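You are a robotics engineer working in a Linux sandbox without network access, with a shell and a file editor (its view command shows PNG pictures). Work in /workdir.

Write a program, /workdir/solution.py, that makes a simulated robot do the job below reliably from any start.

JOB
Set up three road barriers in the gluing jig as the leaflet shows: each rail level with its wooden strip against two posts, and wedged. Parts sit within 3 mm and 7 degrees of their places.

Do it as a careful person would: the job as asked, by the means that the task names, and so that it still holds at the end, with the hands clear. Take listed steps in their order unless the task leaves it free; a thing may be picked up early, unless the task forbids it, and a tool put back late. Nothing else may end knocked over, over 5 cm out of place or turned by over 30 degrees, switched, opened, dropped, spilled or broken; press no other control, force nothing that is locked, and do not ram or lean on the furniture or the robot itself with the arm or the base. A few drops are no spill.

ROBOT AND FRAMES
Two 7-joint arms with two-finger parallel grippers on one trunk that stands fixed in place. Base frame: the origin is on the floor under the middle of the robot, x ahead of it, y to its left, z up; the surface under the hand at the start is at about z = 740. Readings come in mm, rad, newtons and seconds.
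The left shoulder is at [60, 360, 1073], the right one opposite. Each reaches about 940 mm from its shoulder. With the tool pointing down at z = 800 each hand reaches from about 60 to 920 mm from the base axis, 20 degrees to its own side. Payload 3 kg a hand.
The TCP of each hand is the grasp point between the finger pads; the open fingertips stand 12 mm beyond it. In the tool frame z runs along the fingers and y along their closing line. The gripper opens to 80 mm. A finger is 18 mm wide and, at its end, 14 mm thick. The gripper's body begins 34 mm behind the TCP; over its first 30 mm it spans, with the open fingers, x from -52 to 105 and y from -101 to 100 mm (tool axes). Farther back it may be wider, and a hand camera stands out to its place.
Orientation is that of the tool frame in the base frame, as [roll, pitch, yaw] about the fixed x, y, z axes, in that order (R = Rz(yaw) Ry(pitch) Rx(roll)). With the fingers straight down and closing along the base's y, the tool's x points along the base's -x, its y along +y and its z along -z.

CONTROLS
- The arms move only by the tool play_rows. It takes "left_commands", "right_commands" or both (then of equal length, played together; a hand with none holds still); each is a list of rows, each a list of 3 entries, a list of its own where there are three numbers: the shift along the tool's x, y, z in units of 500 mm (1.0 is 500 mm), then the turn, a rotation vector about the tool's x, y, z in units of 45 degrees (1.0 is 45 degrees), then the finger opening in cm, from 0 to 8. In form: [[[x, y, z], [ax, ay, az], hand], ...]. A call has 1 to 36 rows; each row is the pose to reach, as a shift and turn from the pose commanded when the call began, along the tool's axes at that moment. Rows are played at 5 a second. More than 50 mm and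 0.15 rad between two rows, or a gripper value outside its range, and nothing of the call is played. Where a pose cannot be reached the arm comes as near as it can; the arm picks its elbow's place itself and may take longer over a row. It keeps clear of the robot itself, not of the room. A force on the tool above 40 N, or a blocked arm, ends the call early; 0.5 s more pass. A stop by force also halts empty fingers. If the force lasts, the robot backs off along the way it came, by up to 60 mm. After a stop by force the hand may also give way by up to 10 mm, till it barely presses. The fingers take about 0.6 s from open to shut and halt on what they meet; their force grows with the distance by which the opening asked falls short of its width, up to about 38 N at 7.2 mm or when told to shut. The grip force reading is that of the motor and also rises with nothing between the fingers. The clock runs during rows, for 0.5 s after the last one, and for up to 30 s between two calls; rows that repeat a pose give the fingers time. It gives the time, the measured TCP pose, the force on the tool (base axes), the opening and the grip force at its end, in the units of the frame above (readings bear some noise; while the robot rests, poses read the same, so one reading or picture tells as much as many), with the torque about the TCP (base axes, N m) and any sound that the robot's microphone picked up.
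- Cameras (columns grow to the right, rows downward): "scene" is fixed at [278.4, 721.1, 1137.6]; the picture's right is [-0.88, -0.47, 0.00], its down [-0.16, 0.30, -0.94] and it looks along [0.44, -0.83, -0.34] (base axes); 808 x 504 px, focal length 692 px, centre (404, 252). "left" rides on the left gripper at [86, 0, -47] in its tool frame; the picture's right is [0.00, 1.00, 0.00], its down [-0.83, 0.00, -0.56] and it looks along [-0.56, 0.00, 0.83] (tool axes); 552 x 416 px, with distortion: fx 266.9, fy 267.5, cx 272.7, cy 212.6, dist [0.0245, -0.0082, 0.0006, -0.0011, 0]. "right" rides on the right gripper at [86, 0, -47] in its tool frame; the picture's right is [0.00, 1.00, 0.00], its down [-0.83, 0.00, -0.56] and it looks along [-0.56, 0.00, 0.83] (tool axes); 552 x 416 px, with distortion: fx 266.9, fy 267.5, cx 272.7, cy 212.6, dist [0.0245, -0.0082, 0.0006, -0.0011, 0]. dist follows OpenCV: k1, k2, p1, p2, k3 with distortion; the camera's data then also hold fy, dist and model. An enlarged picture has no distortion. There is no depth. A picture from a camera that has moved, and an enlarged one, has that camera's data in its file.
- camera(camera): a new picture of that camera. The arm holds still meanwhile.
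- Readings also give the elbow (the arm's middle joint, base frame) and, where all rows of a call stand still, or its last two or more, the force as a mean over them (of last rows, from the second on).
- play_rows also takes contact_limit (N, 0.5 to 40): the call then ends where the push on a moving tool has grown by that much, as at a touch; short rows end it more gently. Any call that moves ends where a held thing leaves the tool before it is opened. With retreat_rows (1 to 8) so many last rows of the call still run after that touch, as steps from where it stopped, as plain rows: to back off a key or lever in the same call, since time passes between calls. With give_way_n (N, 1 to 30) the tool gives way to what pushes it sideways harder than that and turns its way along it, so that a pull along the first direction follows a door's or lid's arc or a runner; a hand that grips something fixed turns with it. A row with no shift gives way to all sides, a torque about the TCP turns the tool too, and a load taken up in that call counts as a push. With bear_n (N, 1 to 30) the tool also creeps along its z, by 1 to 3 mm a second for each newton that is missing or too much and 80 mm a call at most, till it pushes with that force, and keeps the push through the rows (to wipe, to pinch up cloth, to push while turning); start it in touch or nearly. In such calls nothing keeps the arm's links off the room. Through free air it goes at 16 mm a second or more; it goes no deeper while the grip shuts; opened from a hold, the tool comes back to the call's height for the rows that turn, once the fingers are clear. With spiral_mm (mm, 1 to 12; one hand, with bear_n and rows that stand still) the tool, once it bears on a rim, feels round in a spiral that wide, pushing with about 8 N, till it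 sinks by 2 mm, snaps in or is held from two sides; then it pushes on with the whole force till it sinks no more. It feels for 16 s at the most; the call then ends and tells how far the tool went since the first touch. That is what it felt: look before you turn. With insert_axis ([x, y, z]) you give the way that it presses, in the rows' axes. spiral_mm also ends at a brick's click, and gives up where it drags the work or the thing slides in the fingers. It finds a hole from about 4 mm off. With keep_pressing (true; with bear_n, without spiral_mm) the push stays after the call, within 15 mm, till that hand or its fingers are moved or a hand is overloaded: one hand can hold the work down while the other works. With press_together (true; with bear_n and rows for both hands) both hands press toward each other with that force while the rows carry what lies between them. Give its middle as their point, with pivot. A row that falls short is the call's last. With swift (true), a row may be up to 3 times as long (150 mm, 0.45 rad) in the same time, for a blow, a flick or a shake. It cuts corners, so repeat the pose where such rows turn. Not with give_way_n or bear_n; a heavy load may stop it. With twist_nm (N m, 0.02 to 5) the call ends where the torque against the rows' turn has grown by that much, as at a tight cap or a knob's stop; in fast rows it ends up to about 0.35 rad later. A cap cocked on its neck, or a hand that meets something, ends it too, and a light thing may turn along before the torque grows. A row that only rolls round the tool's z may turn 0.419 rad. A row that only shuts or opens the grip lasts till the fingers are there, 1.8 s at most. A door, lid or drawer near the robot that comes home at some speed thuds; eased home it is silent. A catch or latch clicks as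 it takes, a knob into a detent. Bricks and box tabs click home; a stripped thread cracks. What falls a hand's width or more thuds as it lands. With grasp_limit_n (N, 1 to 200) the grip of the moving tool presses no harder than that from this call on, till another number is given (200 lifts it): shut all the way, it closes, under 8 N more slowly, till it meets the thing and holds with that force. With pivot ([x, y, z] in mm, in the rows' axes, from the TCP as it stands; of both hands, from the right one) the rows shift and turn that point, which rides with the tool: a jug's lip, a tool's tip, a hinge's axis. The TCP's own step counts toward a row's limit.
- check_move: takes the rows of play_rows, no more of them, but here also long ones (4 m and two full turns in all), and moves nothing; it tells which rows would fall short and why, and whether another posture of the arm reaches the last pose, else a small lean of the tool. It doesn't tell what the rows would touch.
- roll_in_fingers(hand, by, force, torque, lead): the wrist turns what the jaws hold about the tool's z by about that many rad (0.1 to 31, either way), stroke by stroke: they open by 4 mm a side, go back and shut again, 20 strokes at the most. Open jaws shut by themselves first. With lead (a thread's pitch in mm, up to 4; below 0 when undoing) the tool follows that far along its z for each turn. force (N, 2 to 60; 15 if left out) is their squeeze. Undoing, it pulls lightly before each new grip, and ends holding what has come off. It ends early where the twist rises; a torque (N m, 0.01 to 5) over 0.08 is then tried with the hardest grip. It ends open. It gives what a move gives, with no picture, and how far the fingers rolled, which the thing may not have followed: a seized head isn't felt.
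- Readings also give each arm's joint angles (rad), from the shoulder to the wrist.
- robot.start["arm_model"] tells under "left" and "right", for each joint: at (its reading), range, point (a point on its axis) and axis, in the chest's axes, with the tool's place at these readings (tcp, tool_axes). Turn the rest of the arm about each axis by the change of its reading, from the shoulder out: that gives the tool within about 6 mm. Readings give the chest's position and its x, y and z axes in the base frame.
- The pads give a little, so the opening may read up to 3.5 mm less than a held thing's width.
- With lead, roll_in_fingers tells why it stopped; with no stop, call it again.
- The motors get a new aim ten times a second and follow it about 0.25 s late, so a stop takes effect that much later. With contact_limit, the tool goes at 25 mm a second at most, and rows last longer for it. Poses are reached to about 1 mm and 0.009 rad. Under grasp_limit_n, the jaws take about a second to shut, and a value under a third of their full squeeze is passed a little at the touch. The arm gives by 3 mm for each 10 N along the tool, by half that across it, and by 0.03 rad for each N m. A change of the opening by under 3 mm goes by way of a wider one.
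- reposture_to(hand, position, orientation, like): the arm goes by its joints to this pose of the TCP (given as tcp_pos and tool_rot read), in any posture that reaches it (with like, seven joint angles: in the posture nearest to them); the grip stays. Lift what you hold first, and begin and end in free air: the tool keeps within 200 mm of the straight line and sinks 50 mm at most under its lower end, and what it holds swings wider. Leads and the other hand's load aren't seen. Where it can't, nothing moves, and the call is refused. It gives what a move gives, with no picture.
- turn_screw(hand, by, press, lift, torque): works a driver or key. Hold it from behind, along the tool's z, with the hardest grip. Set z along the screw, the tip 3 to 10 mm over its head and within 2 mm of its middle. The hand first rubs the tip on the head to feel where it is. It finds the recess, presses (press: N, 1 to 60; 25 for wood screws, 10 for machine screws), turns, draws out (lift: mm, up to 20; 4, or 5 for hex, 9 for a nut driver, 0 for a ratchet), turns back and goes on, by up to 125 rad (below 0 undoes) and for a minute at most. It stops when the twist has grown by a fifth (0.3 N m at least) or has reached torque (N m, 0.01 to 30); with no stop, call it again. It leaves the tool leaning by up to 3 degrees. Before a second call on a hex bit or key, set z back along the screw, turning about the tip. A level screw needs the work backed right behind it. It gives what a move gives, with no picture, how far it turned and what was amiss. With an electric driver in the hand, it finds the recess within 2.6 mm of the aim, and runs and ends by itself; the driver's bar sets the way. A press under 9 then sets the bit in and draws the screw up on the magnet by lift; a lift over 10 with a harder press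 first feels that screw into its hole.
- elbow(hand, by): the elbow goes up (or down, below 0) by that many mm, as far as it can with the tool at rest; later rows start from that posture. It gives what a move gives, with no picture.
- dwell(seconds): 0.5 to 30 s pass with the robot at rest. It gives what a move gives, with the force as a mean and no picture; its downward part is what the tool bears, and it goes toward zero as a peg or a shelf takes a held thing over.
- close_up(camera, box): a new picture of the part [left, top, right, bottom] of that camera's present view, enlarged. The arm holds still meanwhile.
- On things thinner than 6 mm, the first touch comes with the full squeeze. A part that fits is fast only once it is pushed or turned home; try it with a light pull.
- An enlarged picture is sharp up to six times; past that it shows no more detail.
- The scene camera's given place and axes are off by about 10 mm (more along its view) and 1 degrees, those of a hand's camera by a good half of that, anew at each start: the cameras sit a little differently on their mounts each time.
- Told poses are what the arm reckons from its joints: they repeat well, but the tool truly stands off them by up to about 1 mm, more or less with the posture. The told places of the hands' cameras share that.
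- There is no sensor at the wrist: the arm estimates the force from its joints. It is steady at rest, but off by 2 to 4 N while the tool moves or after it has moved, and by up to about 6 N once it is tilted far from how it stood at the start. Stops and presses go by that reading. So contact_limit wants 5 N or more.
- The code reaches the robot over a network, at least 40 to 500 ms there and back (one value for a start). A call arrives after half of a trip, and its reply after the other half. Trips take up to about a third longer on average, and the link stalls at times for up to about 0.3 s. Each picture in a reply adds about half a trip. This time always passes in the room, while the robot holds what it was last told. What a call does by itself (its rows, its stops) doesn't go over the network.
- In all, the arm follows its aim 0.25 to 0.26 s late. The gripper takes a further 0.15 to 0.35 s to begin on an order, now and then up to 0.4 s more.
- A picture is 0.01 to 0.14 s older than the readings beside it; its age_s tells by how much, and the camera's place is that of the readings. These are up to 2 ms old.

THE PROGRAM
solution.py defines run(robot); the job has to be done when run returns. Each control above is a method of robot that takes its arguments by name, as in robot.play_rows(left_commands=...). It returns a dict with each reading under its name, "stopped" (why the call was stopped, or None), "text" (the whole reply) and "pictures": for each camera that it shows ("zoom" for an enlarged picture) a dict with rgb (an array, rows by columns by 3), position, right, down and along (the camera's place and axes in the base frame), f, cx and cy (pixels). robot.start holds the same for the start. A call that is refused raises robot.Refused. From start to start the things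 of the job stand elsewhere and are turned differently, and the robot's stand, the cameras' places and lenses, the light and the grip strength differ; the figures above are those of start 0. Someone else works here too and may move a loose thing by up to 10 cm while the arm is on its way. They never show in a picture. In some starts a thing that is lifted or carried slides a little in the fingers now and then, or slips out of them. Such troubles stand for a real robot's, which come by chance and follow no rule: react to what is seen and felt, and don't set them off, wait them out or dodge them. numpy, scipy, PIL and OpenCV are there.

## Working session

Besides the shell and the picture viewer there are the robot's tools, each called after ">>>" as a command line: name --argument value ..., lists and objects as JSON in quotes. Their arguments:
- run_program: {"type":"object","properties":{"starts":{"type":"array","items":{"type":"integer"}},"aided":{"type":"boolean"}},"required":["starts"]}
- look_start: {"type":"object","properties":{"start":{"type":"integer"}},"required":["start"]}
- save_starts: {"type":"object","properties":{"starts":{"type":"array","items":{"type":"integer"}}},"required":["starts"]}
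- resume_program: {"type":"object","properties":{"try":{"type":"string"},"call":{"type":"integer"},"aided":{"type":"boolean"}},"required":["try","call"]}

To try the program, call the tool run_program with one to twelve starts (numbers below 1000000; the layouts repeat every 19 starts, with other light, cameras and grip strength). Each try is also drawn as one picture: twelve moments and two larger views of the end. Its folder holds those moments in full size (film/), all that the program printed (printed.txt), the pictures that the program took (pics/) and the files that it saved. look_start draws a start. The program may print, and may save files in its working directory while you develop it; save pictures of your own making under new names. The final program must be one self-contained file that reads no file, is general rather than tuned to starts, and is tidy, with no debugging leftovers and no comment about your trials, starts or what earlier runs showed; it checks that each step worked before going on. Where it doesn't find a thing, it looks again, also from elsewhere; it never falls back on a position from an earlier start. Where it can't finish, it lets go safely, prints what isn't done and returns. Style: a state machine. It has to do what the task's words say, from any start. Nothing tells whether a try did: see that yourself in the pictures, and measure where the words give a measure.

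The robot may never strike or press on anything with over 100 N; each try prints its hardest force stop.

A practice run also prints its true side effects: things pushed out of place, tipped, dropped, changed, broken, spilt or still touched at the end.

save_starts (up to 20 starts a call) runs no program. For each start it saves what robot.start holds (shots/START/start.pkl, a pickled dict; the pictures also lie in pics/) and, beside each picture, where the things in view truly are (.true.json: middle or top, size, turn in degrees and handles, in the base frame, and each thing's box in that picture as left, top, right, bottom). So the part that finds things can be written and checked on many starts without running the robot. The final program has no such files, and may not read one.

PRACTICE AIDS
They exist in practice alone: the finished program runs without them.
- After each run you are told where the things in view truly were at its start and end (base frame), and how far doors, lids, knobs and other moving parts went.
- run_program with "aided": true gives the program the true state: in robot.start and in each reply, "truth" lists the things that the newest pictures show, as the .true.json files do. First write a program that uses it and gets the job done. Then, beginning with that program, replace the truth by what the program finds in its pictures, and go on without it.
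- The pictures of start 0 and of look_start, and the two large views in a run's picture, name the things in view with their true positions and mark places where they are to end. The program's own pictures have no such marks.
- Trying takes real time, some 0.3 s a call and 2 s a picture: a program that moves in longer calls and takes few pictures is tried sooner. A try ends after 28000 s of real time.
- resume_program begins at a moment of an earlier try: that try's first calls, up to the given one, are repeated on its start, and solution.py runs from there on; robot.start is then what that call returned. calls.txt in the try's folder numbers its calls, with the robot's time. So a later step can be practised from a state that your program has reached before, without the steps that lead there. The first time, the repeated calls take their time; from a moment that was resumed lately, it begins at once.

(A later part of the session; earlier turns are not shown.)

```bash
cd /workdir; cat src/h_job.py
```

```text
# ---------------------------------------------------------------- the state machine

# The way into each place as (x, z) offsets in the jig's frame: two stops to look, then the last stretch.
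WAYS_IN = {"post": [(0, 36), (0, 10), (0, -1.5)],
           "rail": [(-1.2, 40), (-1.2, 20), (-1.0, 12), (0, 6), (0, -1.5)],
           "wedge": [(-1.8, 44), (-1.2, 26), (-1.0, 14), (-0.4, -2.5)]}
MOST_TROUBLES, MOST_MOVES = 30, 70
# How far the jig may be drawn from where it stood.
JIG_LEEWAY = 41.0


class Job:
    """Each state is a method that returns the next state."""

    def __init__(self, robot):
        self.bench = Bench()
        self.rig = Rig(robot, self.bench)
        self.wide_views, self.set_downs, self.calibrated = [], [], False
        self.plan = self.hand = self.load = self.last_seen = self.attempt = None
        self.fix, self.troubles, self.moves, self.leeway = np.eye(4), 0, 0, JIG_LEEWAY

    def run(self):
        state = self.calibrate
        while state != self.finish:
            try:
                state = state()
            except Exception as trouble:
                print(f"Trouble in {state.__name__}: {trouble}")
                self.troubles += 1
                state = self.recover if self.troubles < MOST_TROUBLES else self.finish
        self.finish()

    # ------------------------------------------------------------ moving

    def parked(self, hand):
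        return max(apart(self.rig.aims[hand], PARKS[hand])) < 5

    def space(self, hand):
        other = OTHER[hand]
        extra = [BERTHS[other]] if self.parked(other) else self.rig.gripper(other)
        return Space(self.bench, self.rig.chains[hand], extra)

    def go(self, hand, goal):
        if max(apart(self.rig.aims[hand], goal)) > 1.5:
            load = self.load if hand == self.hand else None
            opening = max(self.rig.width(hand), self.rig.openings[hand])
            self.rig.move(hand, self.space(hand).route(self.rig.aims[hand], goal, opening, load))

    def untwist(self, hand):
        if self.rig.twisted(hand):
            self.go(hand, UNTWIST_AT[hand])
            self.rig.untwist(hand)

    def park(self, hand):
        if not self.parked(hand):
            self.untwist(hand)
            self.go(hand, PARKS[hand])

    def ready(self, hand):
        """Takes the other hand out of the way and puts this arm's joints in order."""
        self.park(OTHER[hand])
        self.untwist(hand)

    def visit(self, hand, station):
        """Brings a hand to a place to look from, or a little short of it; tells whether it could."""
        space = Space(self.bench, self.rig.chains[hand], [BERTHS[OTHER[hand]]])
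        for tool in (shift(x=-back) @ station for back in (0, 40, 80, 120)):
            if np.isfinite(space.strain(tool)[0]) and min(space.body_gap(tool), space.finger_gap(tool, OPEN)) > 15:
                self.ready(hand)
                self.go(hand, tool)
                return True
        return False

    def carried(self, tool):
        """The tool pose, raised till the held part clears everything on the bench."""
        bottom = self.load.at(tool @ self.load.frame).bottom
        return shift(z=self.bench.table + CARRY_HEIGHTS[self.load.kind] - bottom) @ tool

    def check_grip(self):
        if self.rig.width(self.hand) < 2.0:
            raise Trouble(f"the {self.load.kind} is no longer in the fingers")

    def close_on(self, plan, tool):
        """Feels its way to a grip and closes the fingers there."""
        rig, hand, kind = self.rig, plan.hand, plan.part.kind
        rig.grip(hand, plan.opening)
        by_the_tips = kind == "rail" and not plan.grip.firm
        touched = rig.feel(hand, [backed(tool, back) for back in [55, 4.5, 3, 1.5, 0] + [-1.5, -3] * by_the_tips], 6.5)
        if touched and (inverse(tool) @ rig.aims[hand])[2, 3] < -2.5:
            raise Trouble(f"the fingers met something above the {kind}")
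        rig.shut(hand)
        if not -4.5 < rig.width(hand) - plan.grip.width < 2.5:
            raise Trouble(f"the fingers did not close on the {kind}")

    def let_go(self):
        """Opens the fingers a little, draws them off the part and opens them wide."""
        rig, hand = self.rig, self.hand
        width = rig.width(hand) + 1.5
        opening = self.space(hand).crowding(rig.aims[hand], width, (3.2, 1.8))[1]
        self.load = None
        rig.grip(hand, max(opening, width + 2.5))
        if rig.feel(hand, [backed(rig.aims[hand], 30)], 12):
            raise Trouble("the open fingers caught on something")
        rig.move(hand, rig.line(hand, shift(z=35) @ rig.aims[hand]))
        rig.grip(hand, OPEN)

    # ------------------------------------------------------------ looking

    def register(self, view, others=()):
        """Corrects a view's pose by the jig that it shows; gives the correction, or None."""
        jig, others = self.bench.jig, self.bench.parts + list(others)
        seen, merit = best_fit([jig], [view], (3, 1.5, 0.8), STEADY, others)
        if merit < SURE:
            guesses = sweep("jig", [view], yaws([jig.frame[:3, :3]], (-2, 0, 2)), grid(jig.middle, (18, 18, 0), 1.2), 1)
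            guesses[2:] = [seen.at(shift(*way * axis) @ seen.frame) for axis in (EX, EY, EZ) for way in (-3, 3)]
            seen, merit = best_fit([seen] + guesses, [view], (4, 2.5, 1.2, 0.8), STEADY, others)
            seen, merit = better((seen, merit), best_fit([seen], [view], (5, 3, 2, 1, 0.8), STEADY, others))
        if merit < 0.45:
            return None
        fix = jig.frame @ inverse(seen.frame)
        view.frame, view.tool = fix @ view.frame, fix @ view.tool
        view.blockers = [thing.at(fix @ thing.frame) for thing in view.blockers[:2]] + view.blockers[2:]
        return fix

    def recheck(self, hand, part):
        """Looks closely at a known part; tells whether it is still there."""
        return self.bench.update(part, self.rig.zoom(hand, part.box, 14))

    def scan(self, hand, thorough=False):
        """Checks the known things under a hand's camera and makes out new parts."""
        bench, view = self.bench, self.rig.look(hand)
        bench.track(view)
        for part in bench.loose():
            if view.scale(part.middle) > 0.6 and view.open_to(part.skin[::20]).mean() > 0.8:
                self.recheck(hand, part)
        for colour in ("blue", "red", "dark"):
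            tried = []
            while len(tried) < 14:
                patch = next((points for points in bench.blobs(view, colour)
                              if all(np.linalg.norm(points.mean(0) - old) > 8 for old in tried)), None)
                if patch is None:
                    break
                tried.append(patch.mean(0))
                length = np.linalg.norm(np.ptp(patch, axis=0))
                kinds = {"blue": ["rail"] * (length > 62).item(), "red": ["wedge"],
                         "dark": ["rail"] * (length > 90).item() + ["post"] * (length < 190).item()}[colour]
                self.make_out(hand, patch, [kind for kind in kinds if kind in bench.missing()], thorough)
        return view

    def make_out(self, hand, patch, kinds, thorough):
        if kinds:
            view = self.rig.zoom(hand, patch, 32)
            part, merit = better(*(self.bench.recognise(kind, [view], patch, None, thorough) for kind in kinds))
            if merit > LIKELY - 0.1 * thorough and judge(part, [view], self.bench.things())[1] > 0.5:
                part.views, part.doubtful = [view], unclear(part, merit, [view])
                self.bench.parts.append(part)

    def views_around(self, spot, distance, directions):
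        """Brings a camera to look at a spot from one direction after another; yields its hand each time."""
        for yaw, pitch in directions:
            for hand in sorted(HANDS, key=lambda hand: -SIDE[hand] * spot[1]):
                if self.visit(hand, camera_aimed(spot, distance, yaw * SIDE[hand], pitch)):
                    yield hand
                    break

    def settle_doubts(self):
        """Looks from two more sides at each doubtful part that is still wanted; keeps those that are borne out."""
        bench = self.bench
        doubtful = [part for part in bench.parts if part.doubtful]
        for part in sorted(doubtful, key=lambda part: -judge(part, part.views[-1:])[0]):
            views = []
            if part.kind in bench.missing():
                hands = self.views_around(part.middle, 260, ((-50, 35), (20, 35), (-20, 15), (0, 45)))
                views = [self.rig.zoom(hand, part.box, 25) for hand in itertools.islice(hands, 2)]
            bench.parts.remove(part)
            if views:
                others = bench.things()
                seen, merit = bench.either_way(bench.refit(part, views, (6, 3, 1.5, 0.8), others), views, others)
                if merit < SURE:
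                    seen, merit = better((seen, merit), bench.recognise(part.kind, views, part.skin, None, True))
                if merit > LIKELY and bench.has_room_for(seen):
                    seen.views = views
                    bench.parts.append(seen)

    def measure_load(self, views):
        """Finds how the held part sits in the fingers; the first view is that of its own hand."""
        tool, others = views[0].tool, self.bench.things()
        expected = self.load.at(tool @ self.load.frame)
        axes = np.kron(np.eye(2), tool[:3, :3])
        pinched = axes @ np.diag([0.2, 1.0, 0.2, 6000, 2000, 6000]) @ axes.T

        def tried(guess, reaches):
            thing, merit = best_fit([guess], views, reaches, pinched, others)
            return thing, merit - 0.002 * sum(miss(thing.kind, thing.frame, expected.frame))

        seen, merit = tried(expected, (2.5, 1.2, 0.6))
        if merit < 0.8 or max(miss(seen.kind, seen.frame, expected.frame)) > 2.5:
            guesses = [seen, fit(expected, views, (8, 6, 4), pinched, others)]
            for angles in np.arange(-17, 18).reshape(7, 5) * (1.2 if expected.kind == "rail" else 3):
                slid = expected.at(turned(expected.frame, about(tool[:3, 1], angles[2]), tool[:3, 3]))
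                turns = [about(tool[:3, 1], angle) @ expected.frame[:3, :3] for angle in angles]
                spots = grid(slid.middle, (18, 0, 18), 1.5, tool[:3, :3].T)
                guesses += sweep(slid.kind, views, turns, spots, 1.0, False, 1)
            seen, merit = better(*(tried(guess, (2, 1, 0.6)) for guess in guesses))
        if merit < 0.3:
            raise Trouble(f"the {expected.kind} is not seen in the fingers")
        self.load, self.last_seen = seen.at(inverse(tool) @ seen.frame), seen.middle
        return seen

    def measure_at_jig(self, goal):
        """Measures the held part against the jig; gives its pose."""
        self.check_grip()
        rig, hand = self.rig, self.hand
        held = self.load.at(self.fix @ rig.aims[hand] @ self.load.frame)
        both = np.vstack([held.box, held.at(goal).box])
        views = [rig.zoom(hand, both, 25)]
        fix = self.register(views[0], [held])
        if fix is None:
            raise Trouble("the jig is not where it was")
        self.fix = fix
        return self.measure_load(views + self.second_view(both, [held]))

    def second_view(self, points, others=()):
        """What the resting hand sees of a spot over the jig, as a list of one view or none."""
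        view = self.rig.zoom(OTHER[self.hand], points, 40)
        return [] if self.register(view, others) is None else [view]

    def sight_jaws(self, hand):
        view = self.rig.look(hand)
        jaws = Thing("jaws", view.tool)
        spots = grid(jaws.middle, (16, 16, 28), 2.0, view.frame[:3, :3].T)
        seen = fit(sweep("jaws", [view.without_blockers()], [view.tool[:3, :3]], spots, 1.5)[0], [view],
                   (2.5, 1.5, 1), UNTURNED)
        self.rig.mounts[hand] = inverse(view.told) @ jaws.frame @ inverse(seen.frame) @ view.frame
        views = [self.rig.zoom(hand, carry(jaws.frame, solid.corners), 7).without_blockers()
                 for solid in jaws.shape.solids[::2]]
        seen, merit = best_fit([jaws], views, (1.5, 1, 0.5))
        if merit < 0.3:
            self.rig.mounts[hand] = np.eye(4)
            raise Trouble(f"the {hand} camera does not show its fingers")
        self.wide_views.append(self.rig.look(hand))
        return [(view, seen) for view in views]

    def sight_jig(self, hand, jig):
        view = self.rig.zoom(hand, jig.box, 15)
        turns = yaws([jig.frame[:3, :3]], (-3, -1.5, 0, 1.5, 3))
        guesses = sweep("jig", [view], turns, grid(jig.middle, (24, 24, 6), 3.0), 2.5, False, 2)
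        seen, merit = best_fit(guesses, [view], (4, 2.5, 1.5, 0.8), FREE, self.bench.parts)
        return [(view, seen)] if merit > 0.45 else []

    def look_over_jig(self):
        """Finds anew, from two sides, where the jig stands and which of its places are filled."""
        bench, views = self.bench, []
        for hand, pitch in zip(HANDS, (47, 28)):
            if self.visit(hand, camera_aimed(bench.jig.middle, 300, -35 * SIDE[hand], pitch)):
                views.append(self.rig.zoom(hand, bench.jig.box))
                if best_fit([bench.jig], views[-1:], (3, 1.5, 0.8), STEADY, bench.parts)[1] < 0.45:
                    bench.track(self.rig.look(hand))
                    views[-1] = self.rig.zoom(hand, bench.jig.box)
        bench.slide(bench.jig, fit(bench.jig, views, (4, 2, 1), FLAT, bench.parts).frame)
        views = [view for view in views if self.register(view) is not None]
        if not views:
            self.calibrated = False
            raise Trouble("the jig is not where it was")
        before, bench.parts = bench.things(), bench.loose()
        for place, (kind, _) in enumerate(PLACES):
            others = [thing for thing in before if bench.place_of(thing) != place]
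            part, merit = bench.find_in(Thing(kind, bench.goal(place)), views, others)
            if merit > 0.45 and bench.has_room_for(part):
                part.views = views
                bench.parts.append(part)

    # ------------------------------------------------------------ states

    def calibrate(self):
        """Finds the jig, and from it and the fingers how each camera sits on its mount."""
        rig, bench = self.rig, self.bench
        sightings, self.wide_views = [], []
        for hand in HANDS:
            rig.openings[hand] = OPEN
            self.park(hand)
            sightings += self.sight_jaws(hand)
        for ahead in (520, 420, 620):
            for hand in HANDS:
                self.go(hand, camera_station((ahead, 190 * SIDE[hand], bench.table + 350), 0, 26))
                self.wide_views.append(rig.look(hand))
            jig = better(*(bench.find_fixture("jig", [view], (680, -40, bench.table), (200, 260), ANY_YAW, 7)
                           for view in self.wide_views[-2:]))[0]
            seen = [self.sight_jig(hand, jig) for hand in HANDS]
            if any(seen):
                break
        else:
            raise Trouble("the jig is not in sight")
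< truncated lines 294-382 >
... in fitting], place)
                     or cheapest(planner.set_aside() for planner in on_jig)
                     or cheapest(self.dig_out(planner.part) for planner in on_jig)
                     or self.best_plan(fitting, place)
                     or self.make_room(planners, fitting))
        if self.plan is None:
            bench.parts = [part for part in bench.parts if bench.place_of(part) is not None]
            bench.cloth_give += 20
            self.last_seen, self.troubles = None, self.troubles + MOST_TROUBLES // 4
            raise Trouble(f"no {kind} can be brought to its place")
        return self.fetch

    def best_plan(self, planners, place):
        plan = cheapest(planner.direct(place) for planner in planners)
        for way, worth in ((Planner.handed_over, 40), (Planner.relayed, 55 if PLACES[place][0] != "rail" else 150)):
            for planner in sorted(planners, key=lambda planner: tilt(planner.part.frame)):
                if plan is None or plan.cost > worth and not self.was_set_down(planner.part):
                    plan = cheapest([plan, way(planner, place)])
        return plan

    def dig_out(self, stray):
        """Where seated parts keep the fingers from a stray part on the jig, takes out the topmost of them."""
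        bench = self.bench

        def freed_by(parts):
            return any(Planner(self.rig, bench, stray, parts).all_takes(stray.frame, (0, 7, 14)).values())

        needed = sorted((part for part in bench.parts if bench.place_of(part) is not None), key=bench.place_of)
        if not freed_by(needed):
            return None
        for part in list(needed):
            rest = [other for other in needed if other is not part]
            if not any(part in bench.covering(bench.place_of(other)) for other in rest) and freed_by(rest):
                needed = rest
        return cheapest(Planner(self.rig, bench, part).set_aside() for part in needed[-1:])

    def make_room(self, planners, wanted):
        """Moves a wanted part out of a tight spot, or else the part that stands nearest to one."""
        def crowd(planner):
            return min((other.part.gaps(planner.part.skin).min() for other in wanted), default=np.inf)

        plans = (planner.set_aside() for planner in sorted(planners, key=crowd)
                 if crowd(planner) < 90 and not self.was_set_down(planner.part))
        return next(filter(None, plans), None)

    def was_set_down(self, part):
        return any(kind == part.kind and np.linalg.norm(part.middle - middle) < 8 for kind, middle in self.set_downs)

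    def clear_before_jig(self):
        """The jig stands too far off; takes away the parts that it would meet when drawn nearer."""
        bench = self.bench
        way = bench.jig.at(shift(-self.leeway - 20, 0, -10) @ bench.jig.frame)
        self.plan = cheapest(Planner(self.rig, bench, part, (), [way]).set_aside() for part in bench.loose()
                             if min(thing.gaps(part.skin).min() for thing in (way, bench.jig)) < 3)
        return self.fetch if self.plan else self.draw_jig

    def draw_jig(self):
        """Grips a socket of the jig and slides the jig toward the robot."""
        rig, bench, jig = self.rig, self.bench, self.bench.jig
        planner = Planner(rig, bench, jig)
        plan = planner.moved_to(shift(x=-self.leeway) @ jig.frame, planner.all_takes(jig.frame))
        if plan is None:
            self.leeway = 0
            return self.choose
        self.hand = hand = plan.hand
        self.ready(hand)
        self.attempt = jig.frame @ plan.grip.take
        self.go(hand, backed(self.attempt))
        fix = self.register(rig.zoom(hand, self.attempt[None, :3, 3], 70))
        if fix is None:
            raise Trouble("the jig is not where it was")
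        self.close_on(plan, inverse(fix) @ self.attempt)
        start = rig.aims[hand]
        rig.feel(hand, [shift(x=-self.leeway) @ start], 25)
        gone = start[0, 3] - rig.aims[hand][0, 3]
        self.leeway -= max(gone, 10)
        bench.slide(jig, shift(x=-gone) @ jig.frame)
        self.let_go()
        return self.inspect

    def fetch(self):
        """Looks at the chosen part once more from above it, grips it and lifts it."""
        rig, plan = self.rig, self.plan
        hand, part, grip = plan.hand, plan.part, plan.grip
        self.hand, self.last_seen, self.fix, planned = hand, part.middle, np.eye(4), part.frame
        self.ready(hand)
        self.attempt = part.frame @ grip.take
        edge_on = part.kind == "rail" and grip.firm
        self.go(hand, shift(*-28 * edge_on * part.frame[:2, 0]) @ backed(self.attempt))
        if not self.recheck(hand, part) or part.doubtful:
            self.bench.failures.append(self.attempt)
            return self.search
        twins = alike(part.kind, part.frame)
        if part.kind == "wedge" and tilt(planned) > 30:
            twins.append(part.frame @ WEDGE_FLIP)
        part.frame = min(twins, key=lambda twin: apart(twin, planned)[1])
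        if max(miss(part.kind, part.frame, planned)) > 3.5:
            return self.choose
        tool = part.frame @ grip.take
        self.close_on(plan, tool)
        self.bench.parts.remove(part)
        self.load = part.at(inverse(rig.aims[hand]) @ tool @ inverse(grip.frame))
        self.load.frame[1, 3] = inverse(grip.frame)[1, 3]
        if rig.feel(hand, [shift(z=26) @ rig.aims[hand]], 12):
            raise Trouble(f"the {part.kind} did not come free")
        rig.move(hand, rig.line(hand, self.carried(rig.aims[hand])))
        self.check_grip()
        return self.hand_over if plan.taker else self.set_down if plan.place is None else self.set_in

    def hand_over(self):
        """Holds the rail out; the other hand takes it by its faces."""
        rig, giver, taker, grip = self.rig, self.hand, OTHER[self.hand], self.plan.taker
        self.go(giver, Planner(rig, self.bench, self.load).meeting(giver, self.plan.grip.frame, grip))
        for hands in ([giver], [giver, taker]):
            self.check_grip()
            box = carry(rig.aims[giver], self.load.box)
            rail = self.measure_load([rig.zoom(hand, box) for hand in hands])
            between = inverse(rig.aims[giver]) @ rail.frame @ grip.frame
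            crowding = 5 - GRIPPER.gaps(carry(between, GRIPPER.skin)).min()
            if crowding > 22:
                raise Trouble("the rail has slid too far to be handed over")
            tool = rail.frame @ shift(y=np.sign(grip.frame[1, 0]) * max(crowding, 0)) @ grip.frame
            if taker not in hands:
                self.go(taker, tool @ shift(60, 0, -45))
                rig.move(taker, rig.line(taker, tool @ shift(10, 0, -35)))
        rig.grip(taker, 24)
        if rig.feel(taker, [backed(tool, 28), tool], 8):
            raise Trouble("the taking hand met something")
        rig.shut(taker)
        if not 2.0 < rig.width(taker) < 10:
            raise Trouble("the taking hand missed the rail")
        self.hand, self.load = taker, rail.at(inverse(tool) @ rail.frame)
        rig.grip(giver, 40)
        rig.move(giver, rig.line(giver, rig.aims[giver] @ shift(5, 0, -25)))
        rig.openings[giver] = OPEN
        rig.move(giver, rig.line(giver, rig.aims[giver] @ shift(110, 0, -30)))
        self.park(giver)
        return self.set_in

    def set_down(self):
        """Puts the held part on the table and looks how it has come to rest."""
        rig, hand, goal = self.rig, self.hand, self.plan.goal
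        self.attempt = goal @ inverse(self.load.frame)
        self.go(hand, self.carried(self.attempt))
        for height in (12, -5):
            self.check_grip()
            box = carry(rig.aims[hand], self.load.box)
            self.measure_load([rig.zoom(hand, box, 14)] + self.second_view(np.vstack([box, self.bench.jig.box])))
            tool = goal @ inverse(self.load.frame)
            if rig.feel(hand, [shift(z=z) @ tool for z in (height + 15, height)], 5.5):
                break
        part = self.load.at(rig.aims[hand] @ self.load.frame)
        self.let_go()
        part.doubtful = part.kind == "wedge"
        self.bench.parts.append(part)
        self.set_downs.append((part.kind, part.middle))
        return self.choose if self.recheck(hand, part) and not part.doubtful else self.search

    def set_in(self):
        """Lines the held part up with its place by sight and lowers it in by touch."""
        rig, hand, goal, kind = self.rig, self.hand, self.plan.goal, self.load.kind
        offsets = [shift(*self.bench.jig.frame[:3, :3] @ (x, 0, z)) for x, z in WAYS_IN[kind]]

        def tool(offset):
            return inverse(self.fix) @ offset @ goal @ inverse(self.load.frame)

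        self.attempt = tool(np.eye(4))
        self.go(hand, self.carried(tool(offsets[0])))
        for _ in range(4):
            self.measure_at_jig(goal)
            space, home = self.space(hand), goal @ inverse(self.load.frame)
            if min(space.body_gap(home), space.finger_gap(home, rig.width(hand) + 4)) < -0.5:
                raise Trouble(f"the {kind} has slid too far in the fingers")
            rig.feel(hand, [tool(offset) for offset in offsets[:2]], 7)
            if max(miss(kind, self.measure_at_jig(goal).frame, offsets[1] @ goal)) < 2.5:
                self.press_home([tool(offset) for offset in offsets[1:]], tool(np.eye(4))[2, 3])
                part = self.measure_at_jig(goal)
                if sits_at(part, goal):
                    self.let_go()
                    self.bench.parts.append(part)
                    return self.verify
            rig.feel(hand, [shift(z=tool(offsets[0])[2, 3] - rig.aims[hand][2, 3]) @ rig.aims[hand]], 15)
        raise Trouble(f"the {kind} does not go into its place")

    def press_home(self, way, height):
        """Lowers the held part; where it sticks on a chamfer above its seat, works it round in a small circle."""
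        rig, hand = self.rig, self.hand
        rig.feel(hand, way, 10)
        for radius in (0.7, 1.3):
            if 1.3 < rig.reading(hand)[2, 3] - height < 14:
                pressed = shift(z=rig.reading(hand)[2, 3] - 2.0 - way[-1][2, 3]) @ way[-1]
                rig.play(hand, [shift(*radius * about(EZ, turn)[0]) @ pressed for turn in range(0, 450, 45)])
                rig.feel(hand, [pressed, way[-1]], 10)

    def verify(self):
        """Checks that the part stayed in its place when the fingers left it."""
        bench, part = self.bench, self.bench.parts[-1]
        views = [self.rig.zoom(self.hand, part.box, 30)]
        self.register(views[0])
        views += self.second_view(part.box)
        seen, merit = bench.find_in(part.at(bench.goal(self.plan.place)), views, bench.things(part))
        part.frame, part.views = seen.frame, views
        if merit < 0.4:
            bench.parts.remove(part)
            raise Trouble(f"the {part.kind} did not stay in its place")
        same_step = any(PLACES[place][0] == part.kind for place in bench.empty_places())
        nudged = apart(self.fix @ bench.jig.frame, bench.jig.frame)[0] > 2.5
        return self.choose if same_step and part.kind != "rail" and not nudged else self.inspect

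    def inspect(self):
        """Checks all that has been set into the jig so far."""
        self.look_over_jig()
        if not self.bench.empty_places():
            return self.finish
        return self.search if self.bench.missing() else self.choose

    def recover(self):
        """Gets the hands free and clear, then goes on from what can be seen."""
        rig = self.rig
        if self.load and rig.width(self.hand) < 2.0:
            self.load, self.last_seen = None, rig.aims[self.hand][:3, 3]
        elif self.attempt is not None:
            self.bench.failures.append(self.attempt)
        self.attempt = None
        self.withdraw()
        if self.load:
            return self.unload if self.plan is None or self.plan.place is None else self.put_away
        return self.take_stock

    def take_stock(self):
        """After a trouble, looks at the jig and at the spot where it happened."""
        if not self.calibrated:
            return self.calibrate
        self.look_over_jig()
        return self.survey if self.last_seen is None else self.search

    def withdraw(self):
        rig = self.rig
        for hand in sorted(HANDS, key=lambda hand: hand == self.hand):
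            empty = not (self.load and hand == self.hand)
            if empty and rig.openings[hand] == 0:
                rig.grip(hand, rig.width(hand) + 8)
            with suppress(Trouble):
                if empty and apart(*rig.aims.values())[0] < 150:
                    rig.feel(hand, [backed(rig.aims[hand], 30), rig.aims[hand] @ shift(110, 0, -50)], 15)
                elif empty and rig.aims[hand][2, 3] < self.bench.table + 80:
                    rig.feel(hand, [backed(rig.aims[hand], 30)], 15)
            with suppress(Trouble):
                rise = self.bench.table + 160 - rig.aims[hand][2, 3]
                if rise > 3:
                    rig.feel(hand, [shift(z=rise) @ rig.aims[hand]], 15)
            if empty and rig.openings[hand] < OPEN:
                rig.grip(hand, OPEN)

    def put_away(self):
        """Plans to leave the held part on the table, so that it can be gripped afresh."""
        self.ready(self.hand)
        grip = Grip(inverse(self.load.frame), None, self.rig.width(self.hand), 0, False)
        planner = Planner(self.rig, self.bench, self.load)
        self.plan = planner.onto_table({self.hand: [(0, grip, 0)]}, planner.resting_turns())
        if self.plan is None:
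            return self.unload
        self.set_down()
        return self.take_stock

    def unload(self):
        """Lowers whatever the fingers hold onto a bare spot of the table, by touch alone."""
        if self.load:
            self.ready(self.hand)
            self.last_seen = Planner(self.rig, self.bench, self.load).table_spots()[0]
            tool = tool_pose(self.last_seen + FINGERTIP * EZ, -45 * SIDE[self.hand])
            self.go(self.hand, shift(z=150) @ tool)
            self.rig.feel(self.hand, [tool], 6)
            self.let_go()
        return self.take_stock

    def finish(self):
        """Lets go of what is still held, takes the hands clear and tells what is not done."""
        for step in (self.withdraw, self.unload, lambda: self.park("left"), lambda: self.park("right")):
            try:
                step()
            except Exception as trouble:
                print(f"Trouble while taking the hands clear: {trouble}")
        empty = self.bench.empty_places() if self.calibrated else range(len(PLACES))
        for kind in NEEDED:
            count = sum(PLACES[place][0] == kind for place in empty)
            if count:
                print(f"Not done: {count} of {NEEDED[kind]} {kind}s are not in place.")
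        if not empty:
            print("All three barriers are set up and wedged.")


def run(robot):
    Job(robot).run()
```

```bash
cd /workdir; cat src/f_bench.py
```

```text
# ---------------------------------------------------------------- what is known of the bench

NEEDED = {"post": 6, "rail": 3, "wedge": 3}
SURE, LIKELY = 0.68, 0.5
UPRIGHT, ANY_YAW = np.eye(3), range(-42, 318, 6)
LYING = {"post": [about(EY, 103.5), about(EX, 112)],
         "rail": [about(EY, 90), about(EY, -90)],
         "wedge": [about(EY, 90), about(EY, -84), about(EX, 90), about(EX, -90)]}


def tilt(frame):
    return np.degrees(np.arccos(np.clip(frame[2, 2], -1, 1)))


def leaning(angles, directions):
    return [about(about(EZ, direction) @ EX, angle) for angle in angles for direction in directions]


def unclear(part, merit, views):
    """Whether a doubt is left: also which way round a wedge is, or how high a rail lies that is not level."""
    if part.kind == "wedge":
        side_on = any(abs(unit(view.eye - part.middle) @ part.frame[:3, 1]) > 0.2 for view in views)
        return merit < SURE or tilt(part.frame) > 3 or not side_on
    return merit < SURE or part.kind == "rail" and np.abs(part.frame[2, :3]).max() < 0.9999 and len(views) < 2


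class Bench:
    """The fixtures, the parts and the cloths, as last seen."""

    def __init__(self):
        self.table, self.wall = 740.0, -560.0
        self.fixtures, self.parts, self.cloth = {}, [], np.zeros((0, 3))
        self.cloth_give, self.failures = 6.0, []

    @property
    def jig(self):
        return self.fixtures["jig"]

    def things(self, *without):
        return [thing for thing in list(self.fixtures.values()) + self.parts if thing not in without]

    def goal(self, place):
        return self.jig.frame @ PLACES[place][1]

    def place_of(self, part):
        """The place in the jig in which a part sits well, if any."""
        return next((place for place, (kind, _) in enumerate(PLACES)
                     if kind == part.kind and sits_at(part, self.goal(place))), None)

    def loose(self):
        return [part for part in self.parts if self.place_of(part) is None]

    def empty_places(self):
        return sorted(set(range(len(PLACES))) - {self.place_of(part) for part in self.parts})

    def next_place(self):
        """The next place to fill in the leaflet's order: posts, then rails, then wedges; far ones first."""
        empty = self.empty_places()
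        return max((place for place in empty if PLACES[place][0] == PLACES[empty[0]][0]),
                   key=lambda place: self.goal(place)[0, 3] - place)

    def missing(self):
        known = [part.kind for part in self.parts if not part.doubtful]
        return [kind for kind, count in NEEDED.items() if known.count(kind) < count]

    def covering(self, place):
        """The parts in the jig that have to come out before a place can be filled, the topmost last."""
        kind, frame = PLACES[place]
        seated = {self.place_of(part): part for part in self.parts}
        return [seated[later] for later in range(place, len(PLACES))
                if later in seated and PLACES[later][0] != kind and abs(PLACES[later][1][0, 3] - frame[0, 3]) < 55]

    def slide(self, fixture, frame):
        """Notes that a fixture has moved over the table, with the parts that it bears."""
        frame = pose(about(EZ, heading(frame[:, 0])), (*frame[:2, 3], fixture.frame[2, 3]))
        for part in self.parts:
            if (np.abs(carry(inverse(fixture.frame), part.middle)) < fixture.shape.high)[:2].all():
                part.frame, part.views = frame @ inverse(fixture.frame) @ part.frame, []
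        fixture.frame = frame

    def floor(self, points):
        """The points brought down to the table or board under them."""
        points = np.array(points, float)
        points[:, 2] = self.table
        for name, top in (("post board", BOARD_TOP), ("rail board", BOARD_TOP), ("jig", JIG_TOP)):
            if name in self.fixtures:
                board = self.fixtures[name]
                over = (np.abs(carry(inverse(board.frame), points)) < board.shape.high)[:, :2].all(1)
                points[over, 2] = self.table + top
        return points

    def seats(self, kind):
        """The poses that holders give to a part of this kind."""
        frames = [self.goal(place) for place in range(len(PLACES)) if PLACES[place][0] == kind]
        for name, held, frame in HOLDERS:
            if held == kind and name in self.fixtures:
                frames.append(self.fixtures[name].frame @ frame)
        if kind == "rail":
            frames += [frame @ pose(about(EZ, 180)) for frame in frames]
        return [Thing(kind, frame) for frame in frames]

    def has_room_for(self, thing, without=None):
        """Whether a thing could truly be there: on the bench, and not inside another."""
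        skin = thing.skin[::3]
        return -4 < thing.bottom - self.table < 75 and not any(
            (other.gaps(skin) < (0.5 if other.kind in NEEDED or other.kind == "sample" else -2.5)).mean() > 0.25
            for other in self.things(without)
            if np.linalg.norm(other.middle - thing.middle) < other.shape.radius + thing.shape.radius)

    def find_fixture(self, name, views, centre, reach, angles, slack):
        """Searches the level of a point, around it, for a fixture; gives the best match and its merit."""
        guesses, spots = [], grid(centre, (*reach, 0), slack * 1.5)
        for some in np.array_split(angles, (len(angles) + 14) // 15):
            for rough in sweep(name, views, yaws([UPRIGHT], some), spots, slack, True, 3):
                near = grid(np.r_[rough.middle[:2], centre[2]], (slack * 2, slack * 2, 0), slack / 2)
                guesses += sweep(name, views, yaws([rough.frame[:3, :3]], range(-6, 7, 2)), near, slack / 2, True, 1)
        for guess in guesses:
            guess.frame[2, 3] = centre[2]
        return best_fit(guesses, views, (slack, 3, 1.5), FLAT, self.things(self.fixtures.get(name)))

    def track(self, view):
        """Finds anew each fixture that a view should show and does not."""
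        for name, thing in self.fixtures.items():
            if view.open_to(thing.skin[::40]).mean() > 0.75 and view.scale(thing.middle) > 0.55:
                merit = best_fit([thing], [view], (2, 1.5), FLAT, self.things(thing))[1]
                if merit < 0.45:
                    angles = heading(thing.frame[:, 0]) + np.arange(-36, 37, 6)
                    centre = np.r_[thing.middle[:2], thing.frame[2, 3]]
                    found, new_merit = self.find_fixture(name, [view], centre, (130, 130), angles, 5)
                    if new_merit > max(0.45, merit + 0.15):
                        self.slide(thing, found.frame)

    def find_wall(self, views):
        """Finds the foot of the wall at the bench's right end; till then it is taken to stand by the shoulder."""
        ys = np.arange(self.jig.middle[1] - 470, -1000, -2.0)
        ground = np.dstack(np.meshgrid(self.jig.middle[0] + np.arange(-250, 250, 5.0), ys, [self.table]))
        shares = np.zeros(len(ys) - 6)
        for view in views:
            tone = view.read(view.tone, ground).mean(2)
            clear = view.open_to(ground[6:].reshape(-1, 3)).reshape(len(shares), -1)
            shares = np.maximum(shares, (clear * ramp(tone[6:] - tone[:-6], 6, 16)).sum(1) / (clear.sum(1) + 20))
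        if shares.max() > 0.45:
            self.wall = ys[shares.argmax()]

    def map_cloth(self, views):
        """Finds the top of the cloths: within their outline in all views, the height at which the views agree best."""
        ground = np.dstack(np.meshgrid(np.arange(300, 1100, 2.5), np.arange(-720, 720, 2.5), [self.table]))
        ballots = []
        for view in views:
            cloth = cv2.morphologyEx((view.colours["cloth"] > 127).astype(np.uint8), cv2.MORPH_OPEN, np.ones((3, 3)))
            cloth = cv2.dilate(cv2.morphologyEx(cloth, cv2.MORPH_CLOSE, np.ones((11, 11))), np.ones((3, 3)))
            ballot = np.where(cloth > 0, 1, np.where(view.outline(self.parts) > 0, 0, -2)).astype(np.float32)
            ballot[view.outline(view.blockers, 8) > 0] = ballot[[0, -1]] = ballot[:, [0, -1]] = 0
            ballots.append(ballot)
        heights, standing, agreement = np.arange(5, 150, 5), True, []
        for height in heights:
            votes = [view.read(ballot, ground + height * EZ) for view, ballot in zip(views, ballots)]
            standing = standing & (sum(votes) >= 2)
            shades = []
            for view, vote in zip(views, votes):
                shade = view.read(view.tone, ground + height * EZ).sum(2)
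                shade = (shade - cv2.blur(shade, (7, 7))) * (vote != 0)
                shades.append(shade / np.sqrt(cv2.blur(shade ** 2, (7, 7)) + 16))
            pairs = cv2.GaussianBlur(sum(shades) ** 2 - sum(shade ** 2 for shade in shades), (0, 0), 4)
            agreement.append(np.where(standing, pairs, -np.inf))
        ground[..., 2] += cv2.medianBlur(heights[np.argmax(agreement, axis=0)].astype(np.uint8), 7)
        covered = cv2.morphologyEx(np.isfinite(agreement[0]).astype(np.uint8), cv2.MORPH_OPEN, np.ones((7, 7)))
        self.cloth = ground[::2, ::2][covered[::2, ::2] > 0]

    def blobs(self, view, colour):
        """Patches of a colour that nothing known accounts for, each as points on the bench, largest first."""
        alike_in_colour = {colour, "paper"} | ({"red"} if colour == "dark" else set())
        known = [thing for thing in self.things() if alike_in_colour & set(thing.shape.materials)]
        cloth = cv2.morphologyEx((view.colours["cloth"] > 127).astype(np.uint8), cv2.MORPH_OPEN, np.ones((7, 7)))
        taken = view.outline(known, 3) | view.outline(view.blockers, 6) | cv2.dilate(cloth, np.ones((5, 5)))
        mask = ((view.colours[colour] > 190) & (taken == 0)).astype(np.uint8)
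        count, labels = cv2.connectedComponents(cv2.dilate(mask, np.ones((5, 5))))
        found = []
        for label in range(1, count):
            points = view.ground(np.argwhere((labels == label) & (mask > 0))[:, ::-1],
                                 self.table + (28 if colour == "red" else 12))
            middle = points.mean(0)
            area = len(points) / view.scale(middle) ** 2
            if 60 < area < 9000 and 260 < middle[0] < 980 and abs(middle[1]) < 680:
                found.append((area, points))
        return [points for _, points in sorted(found, key=lambda pair: -pair[0])]

    def recognise(self, kind, views, patch, without=None, thorough=False):
        """The part of this kind that best explains a patch, and its merit; likely poses are tried first."""
        others, centre = self.things(without), patch.mean(0)
        if kind == "rail":
            run = heading(np.linalg.eigh(np.cov(patch[:, :2].T))[1][:, 1])
            axes = about(EZ, run).T
            spare = np.clip((230 - np.ptp(patch @ axes[0])) / 2, 25, 90)
            spots = grid(centre, (spare, 22, 0), 2.0, axes)
            angles = [run + side + nudge for side in (-90, 90) for nudge in (-3, -1.5, 0, 1.5, 3)]
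            rounds = [yaws([UPRIGHT] + LYING[kind], angles),
                      yaws([about(EY, roll) for roll in (-65, -35, 35, 65)], angles)]
        else:
            spots = grid(centre, (36, 36, 0), 3.0)
            angles = range(0, 360, 12)
            upright = yaws([UPRIGHT], angles[:15] if kind == "post" else angles)
            rounds = [upright, yaws(LYING[kind], angles), yaws(leaning((14,), range(0, 360, 60)), angles)]
            if thorough:
                rounds.append(yaws(leaning(range(35, 180, 24), range(0, 360, 30)), angles[::2]))
        spots, best = self.floor(spots), (None, 0.0)
        for turns in [None] + rounds:
            if turns is None:
                guesses = [seat for seat in self.seats(kind) if seat.gaps(patch[::5]).min() < 15]
            else:
                guesses = sweep(kind, views, turns, spots, 1.8, True, 5)
            for guess in guesses:
                found = self.refit(guess, views, (1.5, 1, 0.6) if turns is None else (4, 2, 1, 0.6), others)
                if found[1] > best[1] and self.has_room_for(found[0], without):
                    best = found
            if best[1] > SURE:
                break
        return self.either_way(best, views, others)

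    def update(self, part, view):
        """Brings a known part up to date by a new view, or forgets it; tells whether it is still there."""
        others, views = self.things(part), [view]
        if judge(part, views, others)[1] < 0.3:
            return True
        seen, merit = best_fit([part], views, (3, 1.5, 0.8), SLIDING, others)
        one_view_will_do = part.kind == "post"
        if one_view_will_do or not part.settled or merit < 0.4 or miss(part.kind, seen.frame, part.frame)[0] > 3:
            seen, merit = self.refit(part, views, (3, 1.5, 0.8), others)
            if merit < SURE:
                seen, merit = better((seen, merit), self.recognise(part.kind, views, part.skin, part))
            if merit < LIKELY - 0.1:
                self.parts.remove(part)
                return False
            if part.views and not one_view_will_do and miss(part.kind, seen.frame, part.frame)[0] < 15:
                more = part.views[-2:] + views
                both = self.either_way(better(*(self.refit(guess, more, (3, 1.5, 0.8), others)
                                                for guess in (part, seen))), more, others)[0]
                placed, placed_merit = best_fit([both], views, (1.5, 0.8), SLIDING, others)
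                if placed_merit > merit - 0.15:
                    seen, views = placed, more
            changed = part.doubtful or max(miss(part.kind, seen.frame, part.frame)) > 6
            part.doubtful = changed and unclear(seen, merit, views)
            part.views = views
        part.frame = seen.frame
        return True

    def find_in(self, seat, views, others):
        """The part that the views show in or on a seat, and its merit; a close call goes to the seat."""
        seated, merit = best_fit([seat], views, (1.5, 1, 0.6), SLIDING, others)
        guesses = [seat] + [seat.at(seat.frame @ perch) for perch in PERCHES[seat.kind] if merit > 0.1]
        return better((seated, merit + 0.06), best_fit(guesses, views, (2, 1, 0.6), STEADY / 10, others))

    def refit(self, guess, views, reaches, others):
        """Fits a part freely and, where it nearly rests flat, resting flat; gives the better with its merit."""
        free, merit = best_fit([guess], views, reaches, FREE, others)
        found = [(free, merit - 0.08)]
        ups = [twin[2, :3] for rest in [UPRIGHT] + LYING[guess.kind] for twin in alike(guess.kind, pose(rest))]
        up = max((free.frame[:3, :3] @ up for up in ups), key=lambda up: up[2])
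        if up[2] > (0.8 if guess.kind == "rail" else 0.98):
            flat = free.at(turned(free.frame, spin(unit(cross(up, EZ)) * np.arccos(min(up[2], 1))), free.middle))
            ray, seats = flat.middle - views[-1].eye, self.seats(guess.kind)
            on_edge = guess.kind == "rail" and abs(flat.frame[2, 2]) > 0.5
            levels = {round(seat.bottom - self.table, 1) for seat in seats} | {0.0, BOARD_TOP, JIG_TOP}
            for level in levels:
                drop = flat.bottom - self.table - level
                low = flat.at(shift(*ray * drop / max(-ray[2], 10)) @ flat.frame)
                seated = any(np.linalg.norm((seat.middle - low.middle) * (1, 1, 5)) < 5 for seat in seats)
                borne = abs(self.floor([low.middle])[0, 2] - low.bottom) < 1 and not on_edge
                if abs(drop) < 14 and (seated or borne):
                    low, low_merit = best_fit([low], views, (1.5, 0.8), FLAT, others)
                    if seated or not any((other.gaps(low.skin[::7]) < -2).mean() > 0.02 for other in others):
                        found.append((low, low_merit + 0.04))
        return better(*found)

    def either_way(self, found, views, others):
        """A wedge looks much the same after half a turn about its length; gives the likelier of the two."""
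        def worth(finding):
            merits = [best_fit(finding[:1], [view], (2.5, 1.2, 0.6), SLIDING, others)[1] for view in views]
            return np.mean(merits) - 0.02 * min(tilt(finding[0].frame), 5)

        part = found[0]
        if part is None or part.kind != "wedge":
            return found
        return max(found, self.refit(part.at(part.frame @ WEDGE_FLIP), views, (2, 1, 0.6), others), key=worth)
```

```bash
cd /workdir; sed -n 290,385p src/h_job.py
```

```text
            if any(seen):
                break
        else:
            raise Trouble("the jig is not in sight")
        sightings += sum(seen, [])
        jig = sightings[-1][1]
        bench.fixtures["jig"] = jig = jig.at(pose(about(EZ, heading(jig.frame[:, 0])),
                                                  (*jig.frame[:2, 3], bench.table)))
        for hand in HANDS:
            side = SIDE[hand]
            for yaw, pitch in ((-10, 42), (-45, 54), (-88, 36), (-60, 18)):
                if self.visit(hand, camera_aimed(jig.middle + (-40, 45 * side, 0), 300, yaw * side, pitch)):
                    sightings += self.sight_jig(hand, jig)
        if any(sum(view.hand == hand for view, _ in sightings) < 4 for hand in HANDS):
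            raise Trouble("too few good pictures of the jig")
        for _ in range(2):
            rig.mounts, jig.frame = solve_mounts(sightings, jig)
            for view in self.wide_views + [view for view, _ in sightings]:
                view.frame = view.told @ rig.mounts[view.hand]
            sightings = [(view, fit(jig if seen.kind == "jig" else seen.at(view.tool), [view], (2.2, 1.3, 0.7)))
                         for view, seen in sightings]
        bench.table = jig.frame[2, 3]
        return self.find_fixtures

    def find_fixtures(self):
        """Finds the two boards, the leaflet and the sample, and sees what the jig holds."""
        bench = self.bench
        for name, offset, reach, angles, slack in (
                ("post board", (0, 300, 0), (120, 120), ANY_YAW, 6),
                ("rail board", (0, -300, 0), (120, 120), ANY_YAW, 6),
                ("leaflet", (300, 0, 0), (130, 220), range(-36, 37, 6), 6),
                ("sample", (78, 0, BOARD_TOP), (20, 30), range(-21, 22, 3), 3)):
            if name not in bench.fixtures:
                base = bench.fixtures["rail board"].frame if name == "sample" else shift(*bench.jig.frame[:3, 3])
                for wider in (1, 2.2):
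                    thing, merit = bench.find_fixture(name, self.wide_views[2:], carry(base, offset),
                                                      wider * np.array(reach), heading(base[:, 0]) + angles, slack)
                    if merit > 0.45:
                        break
                bench.fixtures[name] = thing
        bench.parts = []
        self.look_over_jig()
        self.calibrated = True
        return self.survey

    def survey(self):
        """Looks over the bench, from more and more places beside the jig, till every part is found."""
        bench = self.bench
        rounds = [((-70, 370), (-200, 200)), ((-20, 170), (-250, 420), (-260, 0)),
                  ((20, 300), (-110, 40), (-120, 520), (-330, 220))]
        for number, spots in enumerate(rounds):
            for hand, (x, y) in itertools.product(HANDS[::-1], spots):
                eye = bench.jig.frame[:3, 3] + (x, y * SIDE[hand], 330)
                eye[1] = np.clip(eye[1], bench.wall + ELBOW_RADIUS + 25, 520)
                if (number == 0 or bench.missing()) and self.visit(hand, camera_station(eye, 0, 20)):
                    self.wide_views = self.wide_views[-15:] + [self.scan(hand, number == 2)]
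            for name, thing in bench.fixtures.items():
                if name != "jig":
                    thing.frame = fit(thing, self.wide_views, (3, 1.5), FLAT, bench.things(thing)).frame
            bench.find_wall(self.wide_views)
            bench.map_cloth(self.wide_views)
            self.settle_doubts()
            if not bench.missing():
                break
        return self.choose

    def search(self):
        """Looks for a lost part around where it was last seen."""
        spot = np.r_[self.last_seen[:2], self.bench.table]
        for number, hand in enumerate(self.views_around(spot, 310, ((0, 22), (-60, 30), (20, 35)))):
            self.scan(hand, number > 0)
            self.settle_doubts()
            if not self.bench.missing():
                return self.choose
        return self.survey

    def choose(self):
        """Picks the next move."""
        bench = self.bench
        self.moves, self.attempt = self.moves + 1, None
        if self.moves > MOST_MOVES:
            return self.finish
        if not bench.empty_places():
            return self.inspect
        place = bench.next_place()
        kind = PLACES[place][0]
        if self.leeway > 5 and not Planner(self.rig, bench, Thing(kind, bench.goal(place)), bench.parts).reaches(place):
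            return self.clear_before_jig
        planners = [Planner(self.rig, bench, part) for part in bench.loose()]
        fitting = [planner for planner in planners if planner.part.kind == kind]
        on_jig = [planner for planner in planners if bench.jig.gaps(planner.part.skin - 6 * EZ).min() < -2]
        self.plan = (cheapest(Planner(self.rig, bench, part).set_aside() for part in bench.covering(place)[-1:])
                     or self.best_plan([planner for planner in on_jig if planner in fitting], place)
                     or cheapest(planner.set_aside() for planner in on_jig)
                     or cheapest(self.dig_out(planner.part) for planner in on_jig)
                     or self.best_plan(fitting, place)
```

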